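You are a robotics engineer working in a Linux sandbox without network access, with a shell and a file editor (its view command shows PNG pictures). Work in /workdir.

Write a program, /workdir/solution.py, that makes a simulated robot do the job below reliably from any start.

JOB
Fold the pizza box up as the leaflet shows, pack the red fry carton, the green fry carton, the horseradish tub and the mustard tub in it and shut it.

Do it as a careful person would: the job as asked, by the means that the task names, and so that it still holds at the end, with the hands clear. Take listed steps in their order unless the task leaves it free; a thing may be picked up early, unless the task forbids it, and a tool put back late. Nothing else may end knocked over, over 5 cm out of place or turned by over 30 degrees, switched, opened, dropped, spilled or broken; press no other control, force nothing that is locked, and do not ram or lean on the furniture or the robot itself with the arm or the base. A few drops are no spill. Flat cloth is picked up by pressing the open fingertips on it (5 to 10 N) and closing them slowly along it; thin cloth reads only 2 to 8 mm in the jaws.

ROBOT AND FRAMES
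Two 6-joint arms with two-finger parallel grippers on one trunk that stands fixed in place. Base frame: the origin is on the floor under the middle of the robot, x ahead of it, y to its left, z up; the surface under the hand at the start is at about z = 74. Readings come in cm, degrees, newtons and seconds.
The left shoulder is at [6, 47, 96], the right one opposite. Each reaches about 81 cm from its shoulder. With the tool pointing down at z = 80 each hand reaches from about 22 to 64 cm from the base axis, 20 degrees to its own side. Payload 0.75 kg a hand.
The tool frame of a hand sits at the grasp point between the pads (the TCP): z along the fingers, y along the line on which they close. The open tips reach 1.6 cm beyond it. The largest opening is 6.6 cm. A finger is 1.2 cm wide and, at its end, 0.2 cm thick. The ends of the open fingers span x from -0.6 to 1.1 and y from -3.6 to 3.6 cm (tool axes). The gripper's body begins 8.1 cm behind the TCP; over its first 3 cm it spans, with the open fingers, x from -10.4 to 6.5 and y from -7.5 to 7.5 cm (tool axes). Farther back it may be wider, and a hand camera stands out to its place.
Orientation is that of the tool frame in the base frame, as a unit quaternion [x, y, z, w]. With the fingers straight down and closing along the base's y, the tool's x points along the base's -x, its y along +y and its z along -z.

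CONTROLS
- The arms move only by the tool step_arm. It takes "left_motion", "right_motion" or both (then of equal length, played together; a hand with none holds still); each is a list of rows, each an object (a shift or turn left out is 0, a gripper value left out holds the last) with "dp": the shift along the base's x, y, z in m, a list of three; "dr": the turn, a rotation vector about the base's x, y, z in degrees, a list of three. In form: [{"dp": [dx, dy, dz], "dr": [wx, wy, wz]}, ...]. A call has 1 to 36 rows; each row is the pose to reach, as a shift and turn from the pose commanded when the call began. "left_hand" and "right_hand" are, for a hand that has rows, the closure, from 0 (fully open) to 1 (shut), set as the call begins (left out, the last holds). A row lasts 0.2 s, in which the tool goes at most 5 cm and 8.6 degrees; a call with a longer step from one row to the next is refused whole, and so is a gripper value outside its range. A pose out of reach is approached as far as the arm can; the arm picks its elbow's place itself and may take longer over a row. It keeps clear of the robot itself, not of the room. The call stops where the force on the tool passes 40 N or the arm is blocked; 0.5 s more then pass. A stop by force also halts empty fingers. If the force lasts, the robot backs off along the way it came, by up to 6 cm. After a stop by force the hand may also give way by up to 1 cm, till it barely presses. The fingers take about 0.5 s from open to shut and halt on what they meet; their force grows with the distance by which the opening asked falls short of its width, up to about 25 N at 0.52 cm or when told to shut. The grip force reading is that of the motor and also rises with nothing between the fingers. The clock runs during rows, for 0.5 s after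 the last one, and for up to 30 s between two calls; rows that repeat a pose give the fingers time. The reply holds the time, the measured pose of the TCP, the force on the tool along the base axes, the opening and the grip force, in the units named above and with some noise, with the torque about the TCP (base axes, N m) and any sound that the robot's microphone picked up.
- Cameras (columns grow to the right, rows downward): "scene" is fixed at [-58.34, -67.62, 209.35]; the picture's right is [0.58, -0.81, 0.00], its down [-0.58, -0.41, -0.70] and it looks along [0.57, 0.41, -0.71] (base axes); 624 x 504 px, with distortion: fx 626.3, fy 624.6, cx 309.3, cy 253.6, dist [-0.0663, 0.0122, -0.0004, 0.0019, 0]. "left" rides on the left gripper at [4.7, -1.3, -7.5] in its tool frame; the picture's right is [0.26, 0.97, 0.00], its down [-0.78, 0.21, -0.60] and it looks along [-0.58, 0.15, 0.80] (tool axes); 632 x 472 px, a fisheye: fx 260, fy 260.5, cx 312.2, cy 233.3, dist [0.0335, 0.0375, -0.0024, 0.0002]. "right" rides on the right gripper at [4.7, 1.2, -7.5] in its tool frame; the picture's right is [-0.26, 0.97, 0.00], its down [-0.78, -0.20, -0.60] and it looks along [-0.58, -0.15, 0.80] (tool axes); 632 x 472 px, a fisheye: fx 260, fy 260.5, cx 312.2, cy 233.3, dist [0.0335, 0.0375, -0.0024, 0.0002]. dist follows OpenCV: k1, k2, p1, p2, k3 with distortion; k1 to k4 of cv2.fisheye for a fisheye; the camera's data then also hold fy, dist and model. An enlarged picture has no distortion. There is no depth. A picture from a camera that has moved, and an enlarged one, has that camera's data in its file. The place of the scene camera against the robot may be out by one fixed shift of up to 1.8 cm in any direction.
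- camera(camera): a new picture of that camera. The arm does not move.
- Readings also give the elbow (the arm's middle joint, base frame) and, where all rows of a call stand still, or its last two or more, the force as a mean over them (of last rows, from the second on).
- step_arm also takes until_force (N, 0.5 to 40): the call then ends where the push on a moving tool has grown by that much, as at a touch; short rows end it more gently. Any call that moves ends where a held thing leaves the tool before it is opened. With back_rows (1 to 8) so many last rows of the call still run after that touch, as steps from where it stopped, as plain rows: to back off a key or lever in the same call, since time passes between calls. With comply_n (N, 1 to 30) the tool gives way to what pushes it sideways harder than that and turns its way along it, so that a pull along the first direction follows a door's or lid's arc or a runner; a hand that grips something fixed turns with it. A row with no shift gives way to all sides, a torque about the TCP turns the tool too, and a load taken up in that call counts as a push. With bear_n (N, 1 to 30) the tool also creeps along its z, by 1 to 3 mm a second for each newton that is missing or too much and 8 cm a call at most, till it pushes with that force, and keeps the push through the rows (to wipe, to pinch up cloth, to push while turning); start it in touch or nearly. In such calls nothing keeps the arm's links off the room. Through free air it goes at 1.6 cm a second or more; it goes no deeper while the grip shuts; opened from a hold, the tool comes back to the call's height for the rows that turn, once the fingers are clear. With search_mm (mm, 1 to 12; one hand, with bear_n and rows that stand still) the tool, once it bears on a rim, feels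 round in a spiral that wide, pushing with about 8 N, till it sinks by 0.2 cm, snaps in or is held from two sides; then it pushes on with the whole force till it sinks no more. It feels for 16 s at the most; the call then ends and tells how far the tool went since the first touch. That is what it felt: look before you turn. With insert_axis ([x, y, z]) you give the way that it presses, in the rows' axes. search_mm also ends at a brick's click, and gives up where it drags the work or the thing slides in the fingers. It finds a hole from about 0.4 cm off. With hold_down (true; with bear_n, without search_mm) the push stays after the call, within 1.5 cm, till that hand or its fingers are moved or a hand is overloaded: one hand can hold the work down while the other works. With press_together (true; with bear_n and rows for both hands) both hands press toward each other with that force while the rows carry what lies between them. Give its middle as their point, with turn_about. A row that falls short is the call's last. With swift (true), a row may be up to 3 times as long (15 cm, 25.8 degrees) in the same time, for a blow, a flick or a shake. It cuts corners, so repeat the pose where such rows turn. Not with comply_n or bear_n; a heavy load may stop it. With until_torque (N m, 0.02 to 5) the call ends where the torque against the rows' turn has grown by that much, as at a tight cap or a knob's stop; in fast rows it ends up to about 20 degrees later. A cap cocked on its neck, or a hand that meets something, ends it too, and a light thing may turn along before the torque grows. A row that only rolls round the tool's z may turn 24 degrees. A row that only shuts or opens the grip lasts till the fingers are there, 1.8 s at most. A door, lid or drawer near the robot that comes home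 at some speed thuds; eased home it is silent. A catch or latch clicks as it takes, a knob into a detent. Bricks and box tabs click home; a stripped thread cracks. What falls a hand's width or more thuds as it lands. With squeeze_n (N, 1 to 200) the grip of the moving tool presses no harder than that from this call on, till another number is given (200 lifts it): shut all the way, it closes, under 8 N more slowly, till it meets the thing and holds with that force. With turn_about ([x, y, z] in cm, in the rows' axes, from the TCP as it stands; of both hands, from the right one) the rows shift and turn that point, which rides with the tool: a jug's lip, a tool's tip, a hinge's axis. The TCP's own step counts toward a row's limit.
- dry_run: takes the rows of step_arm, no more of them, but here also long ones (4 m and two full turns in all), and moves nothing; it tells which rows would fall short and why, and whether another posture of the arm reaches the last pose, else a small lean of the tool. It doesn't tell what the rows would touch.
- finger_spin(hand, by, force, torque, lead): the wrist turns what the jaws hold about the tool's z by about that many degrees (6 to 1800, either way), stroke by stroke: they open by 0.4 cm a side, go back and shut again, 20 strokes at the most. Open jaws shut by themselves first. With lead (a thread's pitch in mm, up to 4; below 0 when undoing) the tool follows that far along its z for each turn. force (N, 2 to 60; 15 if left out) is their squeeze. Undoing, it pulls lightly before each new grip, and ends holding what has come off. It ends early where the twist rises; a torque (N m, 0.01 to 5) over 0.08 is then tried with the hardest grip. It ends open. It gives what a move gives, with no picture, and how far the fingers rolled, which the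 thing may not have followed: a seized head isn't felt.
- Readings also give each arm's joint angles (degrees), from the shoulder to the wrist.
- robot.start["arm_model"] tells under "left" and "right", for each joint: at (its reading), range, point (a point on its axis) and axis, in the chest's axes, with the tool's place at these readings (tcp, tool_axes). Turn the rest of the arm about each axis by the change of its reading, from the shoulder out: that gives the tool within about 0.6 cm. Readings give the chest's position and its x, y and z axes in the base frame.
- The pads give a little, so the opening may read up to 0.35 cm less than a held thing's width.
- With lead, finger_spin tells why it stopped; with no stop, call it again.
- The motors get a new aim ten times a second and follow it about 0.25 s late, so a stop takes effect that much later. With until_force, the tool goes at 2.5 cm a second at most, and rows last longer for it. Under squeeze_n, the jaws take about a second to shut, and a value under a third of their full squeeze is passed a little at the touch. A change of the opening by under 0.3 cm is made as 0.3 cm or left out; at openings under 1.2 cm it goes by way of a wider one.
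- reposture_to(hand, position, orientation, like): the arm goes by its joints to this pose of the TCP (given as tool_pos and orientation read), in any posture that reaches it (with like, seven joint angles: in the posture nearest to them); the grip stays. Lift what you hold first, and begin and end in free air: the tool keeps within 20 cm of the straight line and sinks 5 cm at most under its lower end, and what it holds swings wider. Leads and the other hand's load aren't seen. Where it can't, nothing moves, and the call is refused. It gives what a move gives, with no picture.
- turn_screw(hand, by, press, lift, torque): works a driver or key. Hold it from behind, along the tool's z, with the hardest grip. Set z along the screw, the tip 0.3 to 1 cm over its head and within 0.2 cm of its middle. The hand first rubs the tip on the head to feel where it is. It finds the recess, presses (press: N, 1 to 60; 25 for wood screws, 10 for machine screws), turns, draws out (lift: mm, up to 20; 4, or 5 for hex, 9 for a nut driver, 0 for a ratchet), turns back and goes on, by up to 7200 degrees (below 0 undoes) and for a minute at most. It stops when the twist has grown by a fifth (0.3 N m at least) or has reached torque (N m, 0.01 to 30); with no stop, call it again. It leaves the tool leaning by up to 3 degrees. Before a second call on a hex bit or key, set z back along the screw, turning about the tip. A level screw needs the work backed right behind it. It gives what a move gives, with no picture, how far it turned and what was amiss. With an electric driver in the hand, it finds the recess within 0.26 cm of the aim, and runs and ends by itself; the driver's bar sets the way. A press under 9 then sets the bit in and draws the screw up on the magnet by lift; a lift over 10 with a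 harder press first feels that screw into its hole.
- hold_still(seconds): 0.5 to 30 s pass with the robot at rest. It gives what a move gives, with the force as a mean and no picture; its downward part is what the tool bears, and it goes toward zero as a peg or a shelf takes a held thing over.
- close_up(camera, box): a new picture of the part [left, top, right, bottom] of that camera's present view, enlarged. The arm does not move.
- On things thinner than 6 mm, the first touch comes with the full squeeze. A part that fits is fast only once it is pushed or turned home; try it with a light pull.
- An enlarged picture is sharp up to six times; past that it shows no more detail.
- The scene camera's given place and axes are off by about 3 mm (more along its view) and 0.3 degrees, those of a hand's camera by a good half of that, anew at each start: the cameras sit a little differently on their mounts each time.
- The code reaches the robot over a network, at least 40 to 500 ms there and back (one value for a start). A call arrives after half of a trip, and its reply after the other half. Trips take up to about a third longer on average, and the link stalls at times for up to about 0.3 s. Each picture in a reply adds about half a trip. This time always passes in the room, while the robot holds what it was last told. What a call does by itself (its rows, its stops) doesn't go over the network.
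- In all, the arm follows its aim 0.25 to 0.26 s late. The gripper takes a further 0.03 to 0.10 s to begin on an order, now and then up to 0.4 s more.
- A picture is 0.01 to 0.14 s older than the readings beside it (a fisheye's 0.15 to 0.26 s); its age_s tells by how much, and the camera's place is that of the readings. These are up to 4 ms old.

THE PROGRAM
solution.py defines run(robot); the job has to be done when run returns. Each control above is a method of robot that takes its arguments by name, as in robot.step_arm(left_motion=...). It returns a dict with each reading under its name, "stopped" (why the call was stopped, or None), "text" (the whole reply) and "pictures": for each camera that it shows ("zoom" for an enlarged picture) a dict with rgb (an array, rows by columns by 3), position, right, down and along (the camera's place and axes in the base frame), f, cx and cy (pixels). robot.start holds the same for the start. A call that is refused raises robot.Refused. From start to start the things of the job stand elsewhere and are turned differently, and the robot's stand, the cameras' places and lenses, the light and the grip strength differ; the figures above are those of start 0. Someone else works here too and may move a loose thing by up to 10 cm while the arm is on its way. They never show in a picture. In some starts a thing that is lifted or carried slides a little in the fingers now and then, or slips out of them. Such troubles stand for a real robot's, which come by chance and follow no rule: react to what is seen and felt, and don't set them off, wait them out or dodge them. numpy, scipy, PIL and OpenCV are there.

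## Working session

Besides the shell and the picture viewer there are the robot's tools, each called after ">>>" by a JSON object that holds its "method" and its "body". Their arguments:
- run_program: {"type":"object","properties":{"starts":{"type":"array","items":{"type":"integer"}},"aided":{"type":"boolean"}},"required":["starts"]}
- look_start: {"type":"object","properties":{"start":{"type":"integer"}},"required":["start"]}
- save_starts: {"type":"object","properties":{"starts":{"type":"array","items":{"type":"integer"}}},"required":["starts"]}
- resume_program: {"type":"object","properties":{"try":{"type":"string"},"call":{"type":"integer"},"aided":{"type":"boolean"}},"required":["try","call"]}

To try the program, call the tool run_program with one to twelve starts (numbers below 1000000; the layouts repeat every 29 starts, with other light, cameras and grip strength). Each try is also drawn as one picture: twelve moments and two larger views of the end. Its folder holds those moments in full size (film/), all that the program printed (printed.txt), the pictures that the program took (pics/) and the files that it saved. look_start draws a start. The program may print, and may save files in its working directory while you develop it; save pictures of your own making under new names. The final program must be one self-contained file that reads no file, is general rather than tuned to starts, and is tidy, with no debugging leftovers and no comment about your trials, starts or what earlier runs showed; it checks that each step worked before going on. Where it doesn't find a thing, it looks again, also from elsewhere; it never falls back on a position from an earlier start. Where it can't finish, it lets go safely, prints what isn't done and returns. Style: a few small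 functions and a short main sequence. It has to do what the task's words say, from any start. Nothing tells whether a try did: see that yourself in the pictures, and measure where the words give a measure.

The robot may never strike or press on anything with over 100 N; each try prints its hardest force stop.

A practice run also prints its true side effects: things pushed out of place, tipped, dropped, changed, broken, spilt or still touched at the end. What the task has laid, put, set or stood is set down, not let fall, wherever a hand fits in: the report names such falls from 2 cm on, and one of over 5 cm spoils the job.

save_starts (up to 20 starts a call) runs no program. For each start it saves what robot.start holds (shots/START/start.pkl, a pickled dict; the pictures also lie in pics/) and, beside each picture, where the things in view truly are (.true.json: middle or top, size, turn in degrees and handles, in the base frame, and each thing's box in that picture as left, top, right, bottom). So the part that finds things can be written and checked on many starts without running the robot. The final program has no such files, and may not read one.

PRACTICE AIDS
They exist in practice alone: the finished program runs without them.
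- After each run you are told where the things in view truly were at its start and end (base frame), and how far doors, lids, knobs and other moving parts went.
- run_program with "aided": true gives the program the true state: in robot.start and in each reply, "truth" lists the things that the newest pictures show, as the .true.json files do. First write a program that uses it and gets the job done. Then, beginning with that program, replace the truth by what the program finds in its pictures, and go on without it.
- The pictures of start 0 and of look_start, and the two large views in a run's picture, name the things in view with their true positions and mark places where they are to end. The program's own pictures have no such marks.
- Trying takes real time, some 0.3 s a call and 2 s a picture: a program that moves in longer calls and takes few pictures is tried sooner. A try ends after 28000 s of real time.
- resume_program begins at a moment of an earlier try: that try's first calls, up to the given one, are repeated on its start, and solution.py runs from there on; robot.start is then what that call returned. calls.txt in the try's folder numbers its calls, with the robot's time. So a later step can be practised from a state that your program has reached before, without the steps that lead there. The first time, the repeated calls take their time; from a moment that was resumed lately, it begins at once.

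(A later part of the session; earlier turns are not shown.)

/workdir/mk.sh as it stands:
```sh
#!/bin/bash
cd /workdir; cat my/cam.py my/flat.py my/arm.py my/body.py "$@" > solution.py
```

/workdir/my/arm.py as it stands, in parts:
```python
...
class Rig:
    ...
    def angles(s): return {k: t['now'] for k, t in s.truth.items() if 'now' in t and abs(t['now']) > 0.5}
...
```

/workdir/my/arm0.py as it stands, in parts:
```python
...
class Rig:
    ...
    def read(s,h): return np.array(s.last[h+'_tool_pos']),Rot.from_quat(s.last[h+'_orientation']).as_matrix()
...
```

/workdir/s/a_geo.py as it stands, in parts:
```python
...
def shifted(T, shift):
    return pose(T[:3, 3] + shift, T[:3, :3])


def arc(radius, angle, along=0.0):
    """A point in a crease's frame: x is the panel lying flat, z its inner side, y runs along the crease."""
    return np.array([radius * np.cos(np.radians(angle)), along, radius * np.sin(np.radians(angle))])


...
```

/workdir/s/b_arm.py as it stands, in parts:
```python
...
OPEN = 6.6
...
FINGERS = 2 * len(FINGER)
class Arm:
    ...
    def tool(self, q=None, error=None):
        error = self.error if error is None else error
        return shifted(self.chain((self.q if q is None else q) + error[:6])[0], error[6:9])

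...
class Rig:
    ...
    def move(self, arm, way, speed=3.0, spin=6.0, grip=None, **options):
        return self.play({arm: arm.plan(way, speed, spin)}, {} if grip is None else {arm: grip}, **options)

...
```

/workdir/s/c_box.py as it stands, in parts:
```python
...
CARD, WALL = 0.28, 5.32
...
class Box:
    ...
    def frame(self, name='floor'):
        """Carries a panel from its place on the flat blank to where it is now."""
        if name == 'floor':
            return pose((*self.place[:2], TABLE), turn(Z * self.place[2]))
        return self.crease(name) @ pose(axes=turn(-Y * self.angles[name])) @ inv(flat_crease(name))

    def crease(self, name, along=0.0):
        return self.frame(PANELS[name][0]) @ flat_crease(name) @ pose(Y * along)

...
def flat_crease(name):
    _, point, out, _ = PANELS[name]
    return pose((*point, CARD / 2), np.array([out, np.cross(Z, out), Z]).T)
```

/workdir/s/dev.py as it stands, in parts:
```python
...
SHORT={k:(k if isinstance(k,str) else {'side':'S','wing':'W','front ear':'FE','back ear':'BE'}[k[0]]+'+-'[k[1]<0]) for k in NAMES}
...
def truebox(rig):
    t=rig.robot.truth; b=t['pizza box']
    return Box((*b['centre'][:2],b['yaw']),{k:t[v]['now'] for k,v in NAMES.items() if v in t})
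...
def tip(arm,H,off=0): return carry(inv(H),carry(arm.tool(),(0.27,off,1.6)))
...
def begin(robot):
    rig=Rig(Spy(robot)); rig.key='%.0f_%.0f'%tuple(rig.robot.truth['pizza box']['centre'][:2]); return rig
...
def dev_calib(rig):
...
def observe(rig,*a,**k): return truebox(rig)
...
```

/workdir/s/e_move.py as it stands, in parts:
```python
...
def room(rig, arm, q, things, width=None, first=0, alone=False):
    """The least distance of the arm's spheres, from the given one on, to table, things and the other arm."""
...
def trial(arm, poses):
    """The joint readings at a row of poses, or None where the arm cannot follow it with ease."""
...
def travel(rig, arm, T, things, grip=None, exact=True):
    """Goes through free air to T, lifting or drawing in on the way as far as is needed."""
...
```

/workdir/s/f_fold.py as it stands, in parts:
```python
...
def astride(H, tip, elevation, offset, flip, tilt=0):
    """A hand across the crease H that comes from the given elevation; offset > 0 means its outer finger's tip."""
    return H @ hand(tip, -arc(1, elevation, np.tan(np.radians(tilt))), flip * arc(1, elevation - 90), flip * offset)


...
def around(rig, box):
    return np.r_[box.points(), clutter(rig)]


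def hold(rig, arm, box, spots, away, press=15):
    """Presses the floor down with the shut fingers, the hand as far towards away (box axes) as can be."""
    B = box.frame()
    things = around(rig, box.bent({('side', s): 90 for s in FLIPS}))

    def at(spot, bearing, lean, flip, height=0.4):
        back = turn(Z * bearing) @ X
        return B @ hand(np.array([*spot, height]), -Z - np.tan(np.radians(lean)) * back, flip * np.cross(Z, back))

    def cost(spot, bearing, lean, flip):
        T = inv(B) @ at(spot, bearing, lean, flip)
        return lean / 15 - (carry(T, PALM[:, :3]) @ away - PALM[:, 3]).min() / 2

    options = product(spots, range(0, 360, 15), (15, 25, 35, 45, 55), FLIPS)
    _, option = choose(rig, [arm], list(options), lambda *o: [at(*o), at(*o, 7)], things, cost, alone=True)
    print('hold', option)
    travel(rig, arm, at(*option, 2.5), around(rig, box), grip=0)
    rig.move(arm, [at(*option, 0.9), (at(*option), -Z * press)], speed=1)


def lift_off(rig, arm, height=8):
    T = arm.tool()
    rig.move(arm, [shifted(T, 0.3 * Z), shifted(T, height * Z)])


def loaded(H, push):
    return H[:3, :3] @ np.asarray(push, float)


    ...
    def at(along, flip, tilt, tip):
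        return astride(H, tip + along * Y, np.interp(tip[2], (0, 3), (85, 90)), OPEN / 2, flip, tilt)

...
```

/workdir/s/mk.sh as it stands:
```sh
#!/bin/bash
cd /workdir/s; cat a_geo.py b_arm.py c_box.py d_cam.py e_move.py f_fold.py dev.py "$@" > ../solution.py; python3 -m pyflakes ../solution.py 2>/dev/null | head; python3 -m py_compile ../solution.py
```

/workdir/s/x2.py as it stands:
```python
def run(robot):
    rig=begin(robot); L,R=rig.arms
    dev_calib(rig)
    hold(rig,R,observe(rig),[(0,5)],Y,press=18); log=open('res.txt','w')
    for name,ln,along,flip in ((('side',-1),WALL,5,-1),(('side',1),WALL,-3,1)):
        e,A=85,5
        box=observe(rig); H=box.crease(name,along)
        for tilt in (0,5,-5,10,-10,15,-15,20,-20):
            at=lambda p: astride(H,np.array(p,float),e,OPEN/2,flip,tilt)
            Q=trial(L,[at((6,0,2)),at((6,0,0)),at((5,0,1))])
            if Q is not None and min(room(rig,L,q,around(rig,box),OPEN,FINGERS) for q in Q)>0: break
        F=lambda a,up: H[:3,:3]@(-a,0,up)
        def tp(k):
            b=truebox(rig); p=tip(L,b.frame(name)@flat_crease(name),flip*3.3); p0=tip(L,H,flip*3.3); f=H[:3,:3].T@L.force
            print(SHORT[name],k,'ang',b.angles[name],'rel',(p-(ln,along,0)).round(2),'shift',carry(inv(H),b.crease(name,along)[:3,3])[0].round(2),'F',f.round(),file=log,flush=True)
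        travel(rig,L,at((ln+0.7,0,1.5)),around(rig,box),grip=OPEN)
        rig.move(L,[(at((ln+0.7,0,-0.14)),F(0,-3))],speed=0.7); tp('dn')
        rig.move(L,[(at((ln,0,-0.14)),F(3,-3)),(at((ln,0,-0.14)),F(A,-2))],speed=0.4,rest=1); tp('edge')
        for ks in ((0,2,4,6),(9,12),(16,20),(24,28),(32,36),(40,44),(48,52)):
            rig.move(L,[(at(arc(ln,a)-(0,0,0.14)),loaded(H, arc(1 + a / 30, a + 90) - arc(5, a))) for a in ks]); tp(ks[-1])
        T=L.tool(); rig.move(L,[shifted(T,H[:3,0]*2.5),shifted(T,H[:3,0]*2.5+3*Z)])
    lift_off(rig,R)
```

>>> {"method": "run_program", "body": {"starts": [7,5], "aided": true}}

```text
start 7: the program ran to its end; ended at 72 s after 39 calls; force stops 0; side effects: none; picture: runs/040_start7/film.png
truly, at the start (base frame, cm): pizza box middle [41.7, 9.4, 74.1], turned 177.0 degrees; red fry carton middle [42.0, -34.7, 75.2], turned 66.0 degrees; pizza box inside top [41.7, 9.3, 74.3], turned 177.0 degrees; green fry carton middle [73.6, -26.4, 75.2], turned -144.0 degrees; horseradish tub middle [42.8, 44.9, 75.3], turned 29.0 degrees; mustard tub middle [56.5, 46.0, 75.3], turned 98.0 degrees; pizza box right lid wing middle [29.8, -14.5, 74.1], turned to 0.0 degrees (shut 90.0, open 0.0); pizza box lid middle [40.6, -14.7, 74.1], turned to 0.0 degrees (shut 90.0, open 0.0); pizza box right back ear middle [29.4, -2.3, 74.1], turned to 0.0 degrees (shut 90.0, open 0.0); pizza box back wall middle [41.2, -2.9, 74.1], turned to -0.0 degrees (shut 90.0, open 0.0); pizza box right front ear middle [30.5, 22.2, 74.1], turned to -0.0 degrees (shut 90.0, open 0.0); pizza box right side middle [29.9, 10.0, 74.1], turned to 0.0 degrees (shut 90.0, open 0.0); pizza box lid flap middle [40.1, -26.0, 74.1],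 turned to 0.0 degrees (shut 90.0, open 0.0); pizza box front wall middle [42.3, 21.8, 74.1], turned to -0.0 degrees (shut 90.0, open 0.0); pizza box left lid wing middle [51.4, -15.5, 74.1], turned to 0.0 degrees (shut 90.0, open 0.0); pizza box wall top middle [42.4, 24.7, 74.1], turned to -0.0 degrees (shut 90.0, open 0.0)
truly, at the end (base frame, cm): pizza box middle [41.7, 9.5, 74.1], turned 178.0 degrees; red fry carton middle [42.0, -34.7, 75.2], turned 66.0 degrees; pizza box inside top [41.7, 9.3, 74.3], turned 178.0 degrees; green fry carton middle [73.6, -26.4, 75.2], turned -144.0 degrees; horseradish tub middle [42.8, 44.9, 75.3], turned 29.0 degrees; mustard tub middle [56.5, 46.0, 75.3], turned 98.0 degrees; pizza box right side middle [29.9, 10.0, 74.3], turned to 3.0 degrees (shut 90.0, open 0.0); pizza box back wall middle [41.2, -2.8, 74.2], turned to 0.0 degrees (shut 90.0, open 0.0); pizza box right front ear middle [30.5, 22.2, 74.3], turned to -0.0 degrees (shut 90.0, open 0.0); pizza box right back ear middle [29.4, -2.3, 74.3], turned to 0.1 degrees (shut 90.0, open 0.0); pizza box left back ear middle [53.0, -3.2, 74.2], turned to 0.1 degrees (shut 90.0, open 0.0); pizza box front wall middle [42.3, 21.8, 74.2], turned to 0.2 degrees (shut 90.0, open 0.0); pizza box left side middle [53.6, 9.0, 74.2], turned to 0.2 degrees (shut 90.0, open 0.0); pizza box wall top middle [42.4, 24.8, 74.2], turned to -0.0 degrees (shut 90.0, open 0.0); pizza box lid middle [40.7, -14.6, 74.2], turned to -0.0 degrees (shut 90.0, open 0.0); pizza box inner wall middle [42.5, 27.7, 74.2], turned to -0.0 degrees (shut 90.0, open 0.0)
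truly, parts that move: pizza box right lid wing turns from 90 (shut) to 0 (open) degrees: 0 at the start, 0 to 0 on the way, 0 at the end; pizza box lid turns from 90 (shut) to 0 (open) degrees: 0 at the start, -0.2 to 0 on the way, -0 at the end; pizza box right back ear turns from 90 (shut) to 0 (open) degrees: 0 at the start, 0 to 0.1 on the way, 0.1 at the end; pizza box back wall turns from 90 (shut) to 0 (open) degrees: -0 at the start, -0 to 0.2 on the way, 0 at the end; pizza box right front ear turns from 90 (shut) to 0 (open) degrees: -0 at the start, -0 to -0 on the way, -0 at the end; pizza box right side turns from 90 (shut) to 0 (open) degrees: 0 at the start, 0 to 13.6 on the way, 3 at the end; pizza box lid flap turns from 90 (shut) to 0 (open) degrees: 0 at the start, 0 to 0 on the way, 0 at the end; pizza box front wall turns from 90 (shut) to 0 (open) degrees: -0 at the start, -0 to 0.2 on the way, 0.2 at the end
left [ 0.55  0.23 -0.24 -1.24  1.08  2.25  0.45  0.02 -0.06  0.07  0.01  0.05 -0.15 -0.02 -0.03]
right [ 0.92 -0.24 -0.2  -2.74  1.49 -1.39  0.19  0.26 -0.04 -0.12  0.02  0.02 -0.02  0.07  0.07]
hold ((0, 5), 90, 35, 1)

start 5: the program ran to its end; ended at 66 s after 39 calls; force stops 0; side effects: none; picture: runs/040_start5/film.png
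truly, at the start (base frame, cm): pizza box middle [41.1, 10.1, 74.1], turned -168.0 degrees; red fry carton middle [51.9, -34.3, 75.2], turned -29.0 degrees; pizza box inside top [41.2, 9.9, 74.3], turned -168.0 degrees; green fry carton middle [68.0, -22.2, 75.2], turned 116.0 degrees; horseradish tub middle [34.0, 35.9, 75.3], turned -116.0 degrees; mustard tub middle [47.6, 41.4, 75.3], turned 103.0 degrees; pizza box front wall middle [38.6, 22.1, 74.1], turned to -0.0 degrees (shut 90.0, open 0.0); pizza box wall top middle [38.0, 25.1, 74.1], turned to -0.0 degrees (shut 90.0, open 0.0); pizza box inner wall middle [37.4, 27.9, 74.1], turned to -0.0 degrees (shut 90.0, open 0.0); pizza box left front ear middle [50.2, 24.5, 74.1], turned to -0.0 degrees (shut 90.0, open 0.0); pizza box right front ear middle [27.1, 19.6, 74.1], turned to -0.0 degrees (shut 90.0, open 0.0); pizza box right back ear middle [32.1, -4.3, 74.1], turned to 0.0 degrees (shut 90.0, open 0.0); pizza box left side middle [52.7, 12.5, 74.1], turned to 0.0 degrees (shut 90.0, open 0.0); pizza box right lid wing middle [35.6, -16.1, 74.1], turned to 0.0 degrees (shut 90.0, open 0.0); pizza box right side middle [29.6, 7.6, 74.1], turned to 0.0 degrees (shut 90.0, open 0.0); pizza box back wall middle [43.7, -2.0, 74.1], turned to -0.0 degrees (shut 90.0, open 0.0)
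truly, at the end (base frame, cm): pizza box middle [41.4, 10.0, 74.1], turned -168.0 degrees; red fry carton middle [51.9, -34.3, 75.2], turned -29.0 degrees; pizza box inside top [41.4, 9.8, 74.3], turned -168.0 degrees; green fry carton middle [68.0, -22.2, 75.2], turned 116.0 degrees; horseradish tub middle [34.0, 35.9, 75.3], turned -116.0 degrees; mustard tub middle [47.6, 41.4, 75.3], turned 103.0 degrees; pizza box right side middle [29.9, 7.6, 74.9], turned to 16.6 degrees (shut 90.0, open 0.0); pizza box back wall middle [43.8, -2.1, 74.1], turned to 0.0 degrees (shut 90.0, open 0.0); pizza box right front ear middle [27.4, 19.6, 74.9], turned to -0.0 degrees (shut 90.0, open 0.0); pizza box right back ear middle [32.4, -4.4, 74.9], turned to 0.1 degrees (shut 90.0, open 0.0); pizza box left back ear middle [55.4, 0.3, 74.2], turned to 0.1 degrees (shut 90.0, open 0.0); pizza box left side middle [52.9, 12.3, 74.2], turned to 0.1 degrees (shut 90.0, open 0.0); pizza box front wall middle [38.9, 22.0, 74.2], turned to 0.0 degrees (shut 90.0, open 0.0); pizza box wall top middle [38.3, 25.0, 74.2], turned to 0.0 degrees (shut 90.0, open 0.0); pizza box lid middle [46.2, -13.7, 74.1], turned to -0.0 degrees (shut 90.0, open 0.0); pizza box inner wall middle [37.7, 27.8, 74.2], turned to 0.0 degrees (shut 90.0, open 0.0)
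truly, parts that move: pizza box front wall turns from 90 (shut) to 0 (open) degrees: -0 at the start, -0 to 0.3 on the way, 0 at the end; pizza box wall top turns from 90 (shut) to 0 (open) degrees: -0 at the start, -0 to -0 on the way, 0 at the end; pizza box inner wall turns from 90 (shut) to 0 (open) degrees: -0 at the start, -0 to -0 on the way, 0 at the end; pizza box left front ear turns from 90 (shut) to 0 (open) degrees: -0 at the start, -0 to -0 on the way, -0 at the end; pizza box right front ear turns from 90 (shut) to 0 (open) degrees: -0 at the start, -0 to -0 on the way, -0 at the end; pizza box right back ear turns from 90 (shut) to 0 (open) degrees: 0 at the start, 0 to 0.1 on the way, 0.1 at the end; pizza box left side turns from 90 (shut) to 0 (open) degrees: 0 at the start, 0 to 12.7 on the way, 0.1 at the end; pizza box right lid wing turns from 90 (shut) to 0 (open) degrees: 0 at the start, 0 to 0 on the way, 0 at the end
left [-0.03  0.62 -0.24 -1.24  1.2   0.19  0.1  -0.16  0.28  0.09  0.14 -0.13 -0.06  0.01 -0.  ]
right [ 0.5   0.48 -0.17 -3.2   1.06  0.04  0.04  0.4   0.07  0.19  0.04  0.01 -0.06  0.07  0.03]
hold ((0, 5), 90, 35, 1)
```

```bash
cd /workdir/runs; for d in 040_*; do echo $d; cat $d/res.txt; done
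```

```text
040_start5
S- dn ang 0.1 rel [ 0.56  0.13 -0.27] shift 0.0 F [-2.  2.  5.]
S- edge ang 0.0 rel [-0.18  0.07 -0.2 ] shift 0.0 F [ 20. -10.  -1.]
S- 6 ang 3.4 rel [-0.14  0.15 -0.18] shift -0.21 F [19. -8. -5.]
S- 12 ang 6.8 rel [-0.17  0.25 -0.25] shift -0.31 F [19. -8. -6.]
S- 20 ang 12.7 rel [-0.29  0.26 -0.12] shift -0.38 F [20. -8. -7.]
S- 28 ang 0.0 rel [-3.45 -1.92  1.36] shift -0.57 F [  9. -10.  -5.]
S- 36 ang 0.1 rel [-3.54 -1.66  2.01] shift -0.57 F [ 10. -11.  -5.]
S- 44 ang 0.1 rel [-3.86 -1.55  2.53] shift -0.57 F [ 11. -11.  -4.]
S- 52 ang 0.1 rel [-4.34 -1.55  2.9 ] shift -0.57 F [ 11. -11.  -4.]
S+ dn ang 0.1 rel [ 0.78 -0.25 -0.29] shift 0.0 F [1. 1. 5.]
S+ edge ang 0.0 rel [ 0.07 -0.3  -0.3 ] shift -0.1 F [10. -5.  4.]
S+ 6 ang 2.2 rel [ 0.06 -0.14 -0.31] shift -0.25 F [ 8.  0. -7.]
S+ 12 ang 7.3 rel [ 0.   -0.21 -0.29] shift -0.34 F [ 9.  1. -8.]
S+ 20 ang 13.6 rel [-0.08 -0.36 -0.29] shift -0.44 F [  8.   0. -10.]
S+ 28 ang 20.4 rel [ 0.   -0.26 -0.29] shift -0.69 F [ 7.  0. -9.]
S+ 36 ang 27.2 rel [-0.01 -0.3  -0.23] shift -0.79 F [ 8.  0. -9.]
S+ 44 ang 36.0 rel [-0.07 -0.36 -0.28] shift -0.79 F [ 8. -1. -7.]
S+ 52 ang 42.3 rel [-0.14 -0.34 -0.21] shift -0.79 F [ 9. -1. -5.]
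040_start7
S- dn ang 0.0 rel [ 0.55  0.19 -0.26] shift 0.0 F [-15.  10.   6.]
S- edge ang 0.1 rel [-0.1   0.03 -0.17] shift 0.0 F [17. -5. -3.]
S- 6 ang 3.9 rel [-0.15 -0.14 -0.23] shift -0.19 F [22. -7. -6.]
S- 12 ang 7.1 rel [-0.15  0.02 -0.16] shift -0.29 F [22. -6. -7.]
S- 20 ang 0.2 rel [-2.42 -2.45  0.69] shift -0.48 F [14. -8. -5.]
S- 28 ang 0.2 rel [-2.68 -2.27  1.3 ] shift -0.48 F [16. -9. -4.]
S- 36 ang 0.2 rel [-2.86 -2.13  1.9 ] shift -0.48 F [16. -9. -4.]
S- 44 ang 0.2 rel [-3.3  -1.92  2.34] shift -0.48 F [15. -8. -5.]
S- 52 ang 0.2 rel [-3.85 -1.8   2.88] shift -0.48 F [14. -8. -4.]
S+ dn ang 0.1 rel [ 0.81 -0.3  -0.36] shift 0.0 F [-1.  1.  2.]
S+ edge ang 0.1 rel [-0.25 -0.35 -0.27] shift 0.0 F [11. -6.  3.]
S+ 6 ang 2.4 rel [-0.19 -0.2  -0.27] shift -0.15 F [ 8. -1. -7.]
S+ 12 ang 7.2 rel [-0.13 -0.15 -0.25] shift -0.25 F [ 6.  1. -8.]
S+ 20 ang 13.6 rel [-0.12 -0.25 -0.26] shift -0.35 F [  7.   1. -10.]
S+ 28 ang 3.0 rel [-1.07 -0.41  1.74] shift -0.45 F [ 1.  1. -6.]
S+ 36 ang 3.0 rel [-2.15 -0.51  2.62] shift -0.45 F [ 1.  0. -6.]
S+ 44 ang 3.0 rel [-2.55 -0.67  3.09] shift -0.45 F [ 1. -0. -5.]
S+ 52 ang 3.0 rel [-3.1  -0.64  3.65] shift -0.45 F [ 0.  0. -5.]
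```

```bash
cd /workdir/s && python3 - <<'E'
s=open('f_fold.py').read()
s=s.replace("travel(rig, arm, at(*option, 2.5), around(rig, box), grip=0)","travel(rig, arm, at(*option, 2.5), around(rig, box), grip=OPEN)")
open('f_fold.py','w').write(s)
s=open('x2.py').read()
s=s.replace("for ks in ((0,2,4,6),(9,12),(16,20),(24,28),(32,36),(40,44),(48,52)):","for ks in ((0,2,4,6),(9,12),(15,18),(21,24),(28,32,36),(40,44,48)):")
s=s.replace("loaded(H, arc(1 + a / 30, a + 90) - arc(5, a))","loaded(H, arc(np.interp(a,(0,12,25,45),(1,4,4,3)), a + 90) - arc(np.interp(a,(0,9,25,45),(5,8.5,8.5,6)), a))")
s=s.replace("for name,ln,along,flip in ((('side',-1),WALL,5,-1),(('side',1),WALL,-3,1)):","for name,ln,along,flip in ((('side',-1),WALL,4,-1),(('side',1),WALL,-3,1)):")
open('x2.py','w').write(s)
E
./mk.sh x2.py
```

```text
(no output)
```

>>> {"method": "run_program", "body": {"starts": [7,5,24], "aided": true}}

```text
start 7: the program ran to its end; ended at 70 s after 36 calls; force stops 0; side effects: none; picture: runs/041_start7/film.png
truly, at the start (base frame, cm): pizza box middle [41.7, 9.4, 74.1], turned 177.0 degrees; red fry carton middle [42.0, -34.7, 75.2], turned 66.0 degrees; pizza box inside top [41.7, 9.3, 74.3], turned 177.0 degrees; green fry carton middle [73.6, -26.4, 75.2], turned -144.0 degrees; horseradish tub middle [42.8, 44.9, 75.3], turned 29.0 degrees; mustard tub middle [56.5, 46.0, 75.3], turned 98.0 degrees; pizza box right lid wing middle [29.8, -14.5, 74.1], turned to 0.0 degrees (shut 90.0, open 0.0); pizza box lid middle [40.6, -14.7, 74.1], turned to 0.0 degrees (shut 90.0, open 0.0); pizza box right back ear middle [29.4, -2.3, 74.1], turned to 0.0 degrees (shut 90.0, open 0.0); pizza box back wall middle [41.2, -2.9, 74.1],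 turned to -0.0 degrees (shut 90.0, open 0.0); pizza box right front ear middle [30.5, 22.2, 74.1], turned to -0.0 degrees (shut 90.0, open 0.0); pizza box right side middle [29.9, 10.0, 74.1], turned to 0.0 degrees (shut 90.0, open 0.0); pizza box lid flap middle [40.1, -26.0, 74.1], turned to 0.0 degrees (shut 90.0, open 0.0); pizza box front wall middle [42.3, 21.8, 74.1], turned to -0.0 degrees (shut 90.0, open 0.0); pizza box left lid wing middle [51.4, -15.5, 74.1], turned to 0.0 degrees (shut 90.0, open 0.0); pizza box wall top middle [42.4, 24.7, 74.1], turned to -0.0 degrees (shut 90.0, open 0.0)
truly, at the end (base frame, cm): pizza box middle [42.1, 9.1, 74.1], turned 176.0 degrees; red fry carton middle [42.0, -34.7, 75.2], turned 66.0 degrees; pizza box inside top [42.1, 8.9, 74.3], turned 176.0 degrees; green fry carton middle [73.6, -26.4, 75.2], turned -144.0 degrees; horseradish tub middle [42.8, 44.9, 75.3], turned 29.0 degrees; mustard tub middle [56.5, 46.0, 75.3], turned 98.0 degrees; pizza box right side middle [30.3, 10.0, 74.2], turned to 0.1 degrees (shut 90.0, open 0.0); pizza box back wall middle [41.3, -3.2, 74.1], turned to 0.0 degrees (shut 90.0, open 0.0); pizza box right front ear middle [31.2, 22.2, 74.2], turned to -0.0 degrees (shut 90.0, open 0.0); pizza box left side middle [53.9, 8.3, 74.3], turned to 3.2 degrees (shut 90.0, open 0.0); pizza box left back ear middle [53.0, -3.9, 74.3], turned to 0.0 degrees (shut 90.0, open 0.0); pizza box right back ear middle [29.5, -2.3, 74.2], turned to 0.1 degrees (shut 90.0, open 0.0); pizza box front wall middle [43.0, 21.4, 74.2], turned to 0.5 degrees (shut 90.0, open 0.0); pizza box wall top middle [43.2, 24.4, 74.2], turned to -0.0 degrees (shut 90.0, open 0.0); pizza box inner wall middle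 [43.4, 27.3, 74.2], turned to -0.0 degrees (shut 90.0, open 0.0); pizza box lid middle [40.4, -14.9, 74.1], turned to -0.0 degrees (shut 90.0, open 0.0)
truly, parts that move: pizza box right lid wing turns from 90 (shut) to 0 (open) degrees: 0 at the start, 0 to 0 on the way, 0 at the end; pizza box lid turns from 90 (shut) to 0 (open) degrees: 0 at the start, -0.2 to 0 on the way, -0 at the end; pizza box right back ear turns from 90 (shut) to 0 (open) degrees: 0 at the start, 0 to 0.1 on the way, 0.1 at the end; pizza box back wall turns from 90 (shut) to 0 (open) degrees: -0 at the start, -0 to 0.2 on the way, 0 at the end; pizza box right front ear turns from 90 (shut) to 0 (open) degrees: -0 at the start, -0 to -0 on the way, -0 at the end; pizza box right side turns from 90 (shut) to 0 (open) degrees: 0 at the start, 0 to 8.9 on the way, 0.1 at the end; pizza box lid flap turns from 90 (shut) to 0 (open) degrees: 0 at the start, 0 to 0 on the way, 0 at the end; pizza box front wall turns from 90 (shut) to 0 (open) degrees: -0 at the start, -0 to 0.6 on the way, 0.5 at the end
left [ 0.49  0.31 -0.28 -1.28  1.04  2.19  0.39  0.02 -0.03  0.06 -0.01  0.05 -0.15 -0.03 -0.04]
right [ 1.07 -0.26 -0.03 -2.75  1.34 -1.25  0.27  0.24 -0.01 -0.15  0.03 -0.01  0.03  0.06  0.06]
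hold ((0, 5), 90, 35, 1)

start 5: the program ran to its end; ended at 66 s after 37 calls; force stops 0; side effects: none; picture: runs/041_start5/film.png
truly, at the start (base frame, cm): pizza box middle [41.1, 10.1, 74.1], turned -168.0 degrees; red fry carton middle [51.9, -34.3, 75.2], turned -29.0 degrees; pizza box inside top [41.2, 9.9, 74.3], turned -168.0 degrees; green fry carton middle [68.0, -22.2, 75.2], turned 116.0 degrees; horseradish tub middle [34.0, 35.9, 75.3], turned -116.0 degrees; mustard tub middle [47.6, 41.4, 75.3], turned 103.0 degrees; pizza box front wall middle [38.6, 22.1, 74.1], turned to -0.0 degrees (shut 90.0, open 0.0); pizza box wall top middle [38.0, 25.1, 74.1], turned to -0.0 degrees (shut 90.0, open 0.0); pizza box inner wall middle [37.4, 27.9, 74.1], turned to -0.0 degrees (shut 90.0, open 0.0); pizza box left front ear middle [50.2, 24.5, 74.1], turned to -0.0 degrees (shut 90.0, open 0.0); pizza box right front ear middle [27.1, 19.6, 74.1], turned to -0.0 degrees (shut 90.0, open 0.0); pizza box right back ear middle [32.1, -4.3, 74.1], turned to 0.0 degrees (shut 90.0, open 0.0); pizza box left side middle [52.7, 12.5, 74.1], turned to 0.0 degrees (shut 90.0, open 0.0); pizza box right lid wing middle [35.6, -16.1, 74.1], turned to 0.0 degrees (shut 90.0, open 0.0); pizza box right side middle [29.6, 7.6, 74.1], turned to 0.0 degrees (shut 90.0, open 0.0); pizza box back wall middle [43.7, -2.0, 74.1], turned to -0.0 degrees (shut 90.0, open 0.0)
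truly, at the end (base frame, cm): pizza box middle [42.3, 9.5, 74.1], turned -172.0 degrees; red fry carton middle [51.9, -34.3, 75.2], turned -29.0 degrees; pizza box inside top [42.3, 9.3, 74.3], turned -172.0 degrees; green fry carton middle [68.0, -22.2, 75.2], turned 116.0 degrees; horseradish tub middle [34.0, 35.9, 75.3], turned -116.0 degrees; mustard tub middle [47.6, 41.4, 75.3], turned 103.0 degrees; pizza box right side middle [30.6, 7.9, 74.8], turned to 13.2 degrees (shut 90.0, open 0.0); pizza box right front ear middle [28.9, 20.0, 74.8], turned to -0.0 degrees (shut 90.0, open 0.0); pizza box back wall middle [44.0, -2.7, 74.2], turned to 0.0 degrees (shut 90.0, open 0.0); pizza box right back ear middle [32.4, -4.3, 74.8], turned to 0.1 degrees (shut 90.0, open 0.0); pizza box left side middle [53.9, 11.2, 74.6], turned to 9.9 degrees (shut 90.0, open 0.0); pizza box left back ear middle [55.6, -1.0, 74.6], turned to 0.0 degrees (shut 90.0, open 0.0); pizza box front wall middle [40.5, 21.7, 74.2], turned to 0.3 degrees (shut 90.0, open 0.0); pizza box wall top middle [40.1, 24.7, 74.2], turned to -0.0 degrees (shut 90.0, open 0.0); pizza box lid middle [45.7, -14.4, 74.2], turned to -0.1 degrees (shut 90.0, open 0.0); pizza box inner wall middle [39.7, 27.6, 74.2], turned to -0.0 degrees (shut 90.0, open 0.0)
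truly, parts that move: pizza box front wall turns from 90 (shut) to 0 (open) degrees: -0 at the start, -0 to 0.4 on the way, 0.3 at the end; pizza box wall top turns from 90 (shut) to 0 (open) degrees: -0 at the start, -0 to -0 on the way, -0 at the end; pizza box inner wall turns from 90 (shut) to 0 (open) degrees: -0 at the start, -0 to -0 on the way, -0 at the end; pizza box left front ear turns from 90 (shut) to 0 (open) degrees: -0 at the start, -0 to -0 on the way, -0 at the end; pizza box right front ear turns from 90 (shut) to 0 (open) degrees: -0 at the start, -0 to -0 on the way, -0 at the end; pizza box right back ear turns from 90 (shut) to 0 (open) degrees: 0 at the start, 0 to 0.1 on the way, 0.1 at the end; pizza box left side turns from 90 (shut) to 0 (open) degrees: 0 at the start, 0 to 28.3 on the way, 9.9 at the end; pizza box right lid wing turns from 90 (shut) to 0 (open) degrees: 0 at the start, 0 to 0 on the way, 0 at the end
left [-0.44  0.76 -0.45 -1.22  1.29 -0.24 -0.12 -0.34  0.33  0.07  0.12 -0.09 -0.09  0.01 -0.  ]
right [ 0.63  0.52 -0.17 -3.19  1.03  0.2   0.1   0.33  0.06  0.18  0.04 -0.   -0.06  0.07  0.03]
hold ((0, 5), 90, 35, 1)

start 24: the program ran to its end; ended at 66 s after 37 calls; force stops 0; side effects: none; picture: runs/041_start24/film.png
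truly, at the start (base frame, cm): pizza box middle [39.2, 9.2, 74.1], turned 168.0 degrees; red fry carton middle [39.9, -34.8, 75.2], turned -78.0 degrees; pizza box inside top [39.2, 9.0, 74.3], turned 168.0 degrees; green fry carton middle [66.6, -32.6, 75.2], turned 164.0 degrees; horseradish tub middle [51.6, 45.3, 75.3], turned 72.0 degrees; mustard tub middle [32.6, 43.8, 75.3], turned -73.0 degrees; pizza box lid middle [34.0, -14.4, 74.1], turned to 0.0 degrees (shut 90.0, open 0.0); pizza box back wall middle [36.6, -2.9, 74.1], turned to -0.0 degrees (shut 90.0, open 0.0); pizza box right lid wing middle [23.4, -12.4, 74.1], turned to 0.0 degrees (shut 90.0, open 0.0); pizza box right back ear middle [25.1, -0.2, 74.1], turned to 0.0 degrees (shut 90.0, open 0.0); pizza box left lid wing middle [44.5, -17.1, 74.1], turned to 0.0 degrees (shut 90.0, open 0.0); pizza box left back ear middle [48.1, -5.3, 74.1], turned to 0.0 degrees (shut 90.0, open 0.0); pizza box inner wall middle [43.2, 27.0, 74.1], turned to -0.0 degrees (shut 90.0, open 0.0); pizza box wall top middle [42.5, 24.1, 74.1], turned to -0.0 degrees (shut 90.0, open 0.0); pizza box lid flap middle [31.6, -25.5, 74.1], turned to 0.0 degrees (shut 90.0, open 0.0); pizza box front wall middle [41.9, 21.2, 74.1], turned to -0.0 degrees (shut 90.0, open 0.0)
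truly, at the end (base frame, cm): pizza box middle [39.5, 9.1, 74.1], turned 166.0 degrees; red fry carton middle [39.9, -34.8, 75.2], turned -78.0 degrees; pizza box inside top [39.5, 8.9, 74.3], turned 166.0 degrees; green fry carton middle [66.6, -32.6, 75.2], turned 164.0 degrees; horseradish tub middle [51.6, 45.3, 75.3], turned 72.0 degrees; pizza box right side middle [28.1, 11.9, 74.2], turned to 0.1 degrees (shut 90.0, open 0.0); pizza box back wall middle [36.6, -2.9, 74.2], turned to 0.0 degrees (shut 90.0, open 0.0); pizza box right front ear middle [31.0, 23.8, 74.2], turned to 0.0 degrees (shut 90.0, open 0.0); pizza box left side middle [51.0, 6.3, 74.5], turned to 7.1 degrees (shut 90.0, open 0.0); pizza box left back ear middle [48.1, -5.6, 74.5], turned to 0.1 degrees (shut 90.0, open 0.0); pizza box right back ear middle [25.2, 0.0, 74.2], turned to 0.1 degrees (shut 90.0, open 0.0); pizza box front wall middle [42.5, 21.1, 74.2], turned to 0.2 degrees (shut 90.0, open 0.0); pizza box wall top middle [43.2, 24.0, 74.2], turned to -0.0 degrees (shut 90.0, open 0.0); pizza box lid middle [33.8, -14.3, 74.2], turned to -0.0 degrees (shut 90.0, open 0.0); pizza box inner wall middle [43.9, 26.8, 74.2], turned to -0.0 degrees (shut 90.0, open 0.0); pizza box left lid wing middle [44.2, -17.3, 74.2], turned to -0.0 degrees (shut 90.0, open 0.0)
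truly, parts that move: pizza box lid turns from 90 (shut) to 0 (open) degrees: 0 at the start, -0.2 to 0 on the way, -0 at the end; pizza box back wall turns from 90 (shut) to 0 (open) degrees: -0 at the start, -0 to 0.2 on the way, 0 at the end; pizza box right lid wing turns from 90 (shut) to 0 (open) degrees: 0 at the start, 0 to 0 on the way, 0 at the end; pizza box right back ear turns from 90 (shut) to 0 (open) degrees: 0 at the start, 0 to 0.1 on the way, 0.1 at the end; pizza box left lid wing turns from 90 (shut) to 0 (open) degrees: 0 at the start, 0 to 0 on the way, -0 at the end; pizza box left back ear turns from 90 (shut) to 0 (open) degrees: 0 at the start, 0 to 0.1 on the way, 0.1 at the end; pizza box inner wall turns from 90 (shut) to 0 (open) degrees: -0 at the start, -0 to -0 on the way, -0 at the end; pizza box wall top turns from 90 (shut) to 0 (open) degrees: -0 at the start, -0 to -0 on the way, -0 at the end
left [-0.44  0.49 -0.19  0.49 -1.34 -2.02 -0.7  -0.02  0.27 -0.02  0.03 -0.06  0.19 -0.02 -0.01]
right [ 0.13 -0.21 -0.1   1.29  0.55  2.13  0.56 -0.36 -0.24  0.16  0.07  0.17 -0.11  0.12  0.07]
hold ((0, 5), 105, 25, 1)
```

```bash
cd /workdir/runs; for d in 041_*; do echo $d; cat $d/res.txt; done
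```

```text
041_start24
S- dn ang 0.0 rel [ 0.73  0.15 -0.09] shift 0.0 F [-7.  3.  2.]
S- edge ang 0.0 rel [-0.23  0.09 -0.12] shift 0.0 F [20. -4. -3.]
S- 6 ang 4.0 rel [-0.29  0.25 -0.07] shift -0.1 F [22. -1. -5.]
S- 12 ang 8.4 rel [-0.27  0.31 -0.08] shift -0.31 F [22. -0. -8.]
S- 18 ang 12.3 rel [-0.3   0.09 -0.07] shift -0.5 F [19.  0. -6.]
S- 24 ang 17.0 rel [-0.35  0.18 -0.01] shift -0.72 F [27. -1. -5.]
S- 36 ang 25.2 rel [-0.18  0.19 -0.01] shift -0.99 F [24. -1. -5.]
S- 48 ang 7.1 rel [-2.96 -2.36  2.46] shift -0.99 F [16. -8. -5.]
S+ dn ang 0.1 rel [ 0.75 -0.02 -0.05] shift 0.0 F [ 7. -7.  9.]
S+ edge ang 0.0 rel [ 0.1   0.2  -0.02] shift -0.15 F [15. -7.  5.]
S+ 6 ang 3.4 rel [ 0.12  0.13 -0.03] shift -0.83 F [10. -2. -6.]
S+ 12 ang 9.7 rel [0.04 0.03 0.02] shift -1.22 F [10. -2. -8.]
S+ 18 ang 0.1 rel [-1.65 -0.1   1.95] shift -1.38 F [ 2. -1. -5.]
S+ 24 ang 0.1 rel [-1.8  -0.02  2.43] shift -1.38 F [ 1.  1. -5.]
S+ 36 ang 0.1 rel [-1.9  -0.07  3.26] shift -1.38 F [ 2. -0. -4.]
S+ 48 ang 0.1 rel [-2.05 -0.16  3.9 ] shift -1.38 F [ 1. -0. -5.]
041_start5
S- dn ang 0.0 rel [ 0.75  0.16 -0.27] shift 0.0 F [-8.  9.  4.]
S- edge ang 0.1 rel [-0.11  0.01 -0.23] shift 0.0 F [17. -7. -2.]
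S- 6 ang 4.7 rel [-0.21 -0.04 -0.22] shift -0.29 F [21. -6. -6.]
S- 12 ang 9.0 rel [-0.2   0.07 -0.12] shift -0.48 F [22. -5. -7.]
S- 18 ang 13.7 rel [-0.15 -0.06 -0.11] shift -0.66 F [23. -6. -7.]
S- 24 ang 16.5 rel [-0.17 -0.01 -0.11] shift -0.73 F [22. -4. -7.]
S- 36 ang 28.3 rel [-0.22  0.05 -0.11] shift -0.73 F [20. -6. -5.]
S- 48 ang 9.9 rel [-4.25 -2.62  2.6 ] shift -0.73 F [  9. -11.  -4.]
S+ dn ang 0.1 rel [ 0.77 -0.18 -0.27] shift 0.0 F [1. 0. 7.]
S+ edge ang 0.0 rel [-0.11 -0.05 -0.26] shift 0.0 F [12. -8.  6.]
S+ 6 ang 2.4 rel [-0.04 -0.12 -0.25] shift -0.84 F [ 8.  1. -6.]
S+ 12 ang 8.1 rel [-0.05 -0.12 -0.3 ] shift -1.4 F [ 9. -1. -9.]
S+ 18 ang 12.9 rel [-0.04 -0.07 -0.27] shift -1.73 F [  9.   1. -10.]
S+ 24 ang 18.2 rel [-0.09 -0.04 -0.24] shift -1.87 F [  8.   1. -10.]
S+ 36 ang 28.3 rel [-0.01 -0.11 -0.29] shift -1.97 F [ 8.  1. -9.]
S+ 48 ang 36.9 rel [-0.04 -0.18 -0.29] shift -1.97 F [  5.   2. -10.]
041_start7
S- dn ang 0.0 rel [ 0.45  0.17 -0.3 ] shift 0.0 F [-14.   7.   7.]
S- edge ang 0.1 rel [-0.06 -0.13 -0.2 ] shift -0.07 F [20. -5. -3.]
S- 6 ang 4.7 rel [-0.21  0.03 -0.25] shift -0.38 F [10.  4. -5.]
S- 12 ang 9.6 rel [-0.19 -0.12 -0.18] shift -0.55 F [24. -3. -5.]
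S- 18 ang 12.8 rel [-0.15 -0.14 -0.13] shift -0.65 F [23. -3. -6.]
S- 24 ang 16.3 rel [-0.12  0.06 -0.16] shift -0.75 F [23. -2. -6.]
S- 36 ang 3.1 rel [-3.78 -3.57  1.59] shift -0.94 F [13. -9. -4.]
S- 48 ang 3.1 rel [-3.94 -2.9   2.31] shift -0.94 F [12. -8. -5.]
S+ dn ang 0.1 rel [ 0.76 -0.19 -0.4 ] shift 0.0 F [-1.  2.  3.]
S+ edge ang 0.1 rel [-0.15 -0.48 -0.38] shift 0.0 F [12. -7.  3.]
S+ 6 ang 3.4 rel [-0.06 -0.38 -0.39] shift -0.61 F [ 7.  1. -7.]
S+ 12 ang 8.9 rel [-0.22 -0.47 -0.28] shift -1.07 F [ 8. -1. -8.]
S+ 18 ang 0.1 rel [-2.14 -0.64  1.74] shift -1.43 F [-0. -1. -5.]
S+ 24 ang 0.1 rel [-2.18 -0.79  2.06] shift -1.43 F [ 1.  1. -5.]
S+ 36 ang 0.1 rel [-2.24 -0.81  2.85] shift -1.43 F [ 1. -0. -6.]
S+ 48 ang 0.1 rel [-2.35 -0.66  3.52] shift -1.43 F [ 2.  0. -5.]
```

```bash
cd /workdir/s && cat > x2.py <<'E'
def run(robot):
    rig=begin(robot); L,R=rig.arms
    dev_calib(rig)
    hold(rig,R,observe(rig),[(0,6)],Y,press=15); log=open('res.txt','w')
    for (S,P),var,(name,along) in product(((9,15),(12,20),(15,24),(12,15),(9,20)),'HP',((('side',-1),6),(('side',1),-4))):
        flip,ln,A=1,WALL,4
        box=observe(rig); H=box.crease(name,along)
        for tilt in (0,5,-5,10,-10,15,-15,20,-20):
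            inner=lambda e,w,z=CARD/2: astride(H,np.array([-0.68,0,z]),e,-w/2,flip,tilt)
            outer=lambda e,x,z=-CARD/2: astride(H,np.array([x,0,z]),e,3.0,flip,tilt)
            Q=trial(L,[outer(85.5,6,2),outer(85.5,6),inner(105,6)])
            if Q is not None and min(room(rig,L,q,around(rig,box),OPEN,FINGERS) for q in Q)>0: break
        else: print('no reach',file=log); continue
        F=lambda a,up: H[:3,:3]@(-a,0,up)
        def tp():
            b=truebox(rig); o=tip(L,b.frame(name)@flat_crease(name),flip*L.width/2); i=tip(L,b.crease(name),-flip*L.width/2)
            return f"[{b.angles[name]:.0f}d o{o[0]-ln:.2f},{o[2]:.2f} i{i[0]:.2f},{i[2]:.2f} Fz{L.force[2]:.0f}]"
        out=[]
        try:
            if var=='H':
                travel(rig,L,outer(85.5,ln+0.6,1.5),around(rig,box),grip=6.0)
                rig.move(L,[(outer(85.5,ln+0.6),F(0,-3))],speed=0.7)
                rig.move(L,[(outer(85.5,ln),F(3,-3)),(outer(85.5,ln),F(A,-3)),(inner(88,6.0),F(A,-P))],speed=0.4); lv=88
            else:
                lv=88.5; travel(rig,L,inner(lv,OPEN,2),around(rig,box),grip=OPEN)
                rig.move(L,[inner(lv,OPEN,0.5),(inner(lv,OPEN),F(0,-P))],speed=1)
            out.append(tp())
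            rig.move(L,[(inner(lv,5.85),F(A,-P))],grip=4.6,squeeze_n=S,rest=6); out.append(tp()); w=L.width
            for ks in ((1,2,4,6),(9,12,14)):
                if rig.move(L,[(inner(lv+k,w),F(A,-P)) for k in ks]): out.append(tp())
                else: out.append('STOP'); break
            print(SHORT[name],var,S,P,'t',tilt,*out,file=log,flush=True)
            T=L.tool(); rig.move(L,[T,T,shifted(T,2*Z)],grip=OPEN)
        except Failed as x: print(x,file=log)
        if R.adrift: lift_off(rig,R); hold(rig,R,observe(rig),[(0,6)],Y)
    lift_off(rig,R)
E
./mk.sh x2.py
```

```text
(no output)
```

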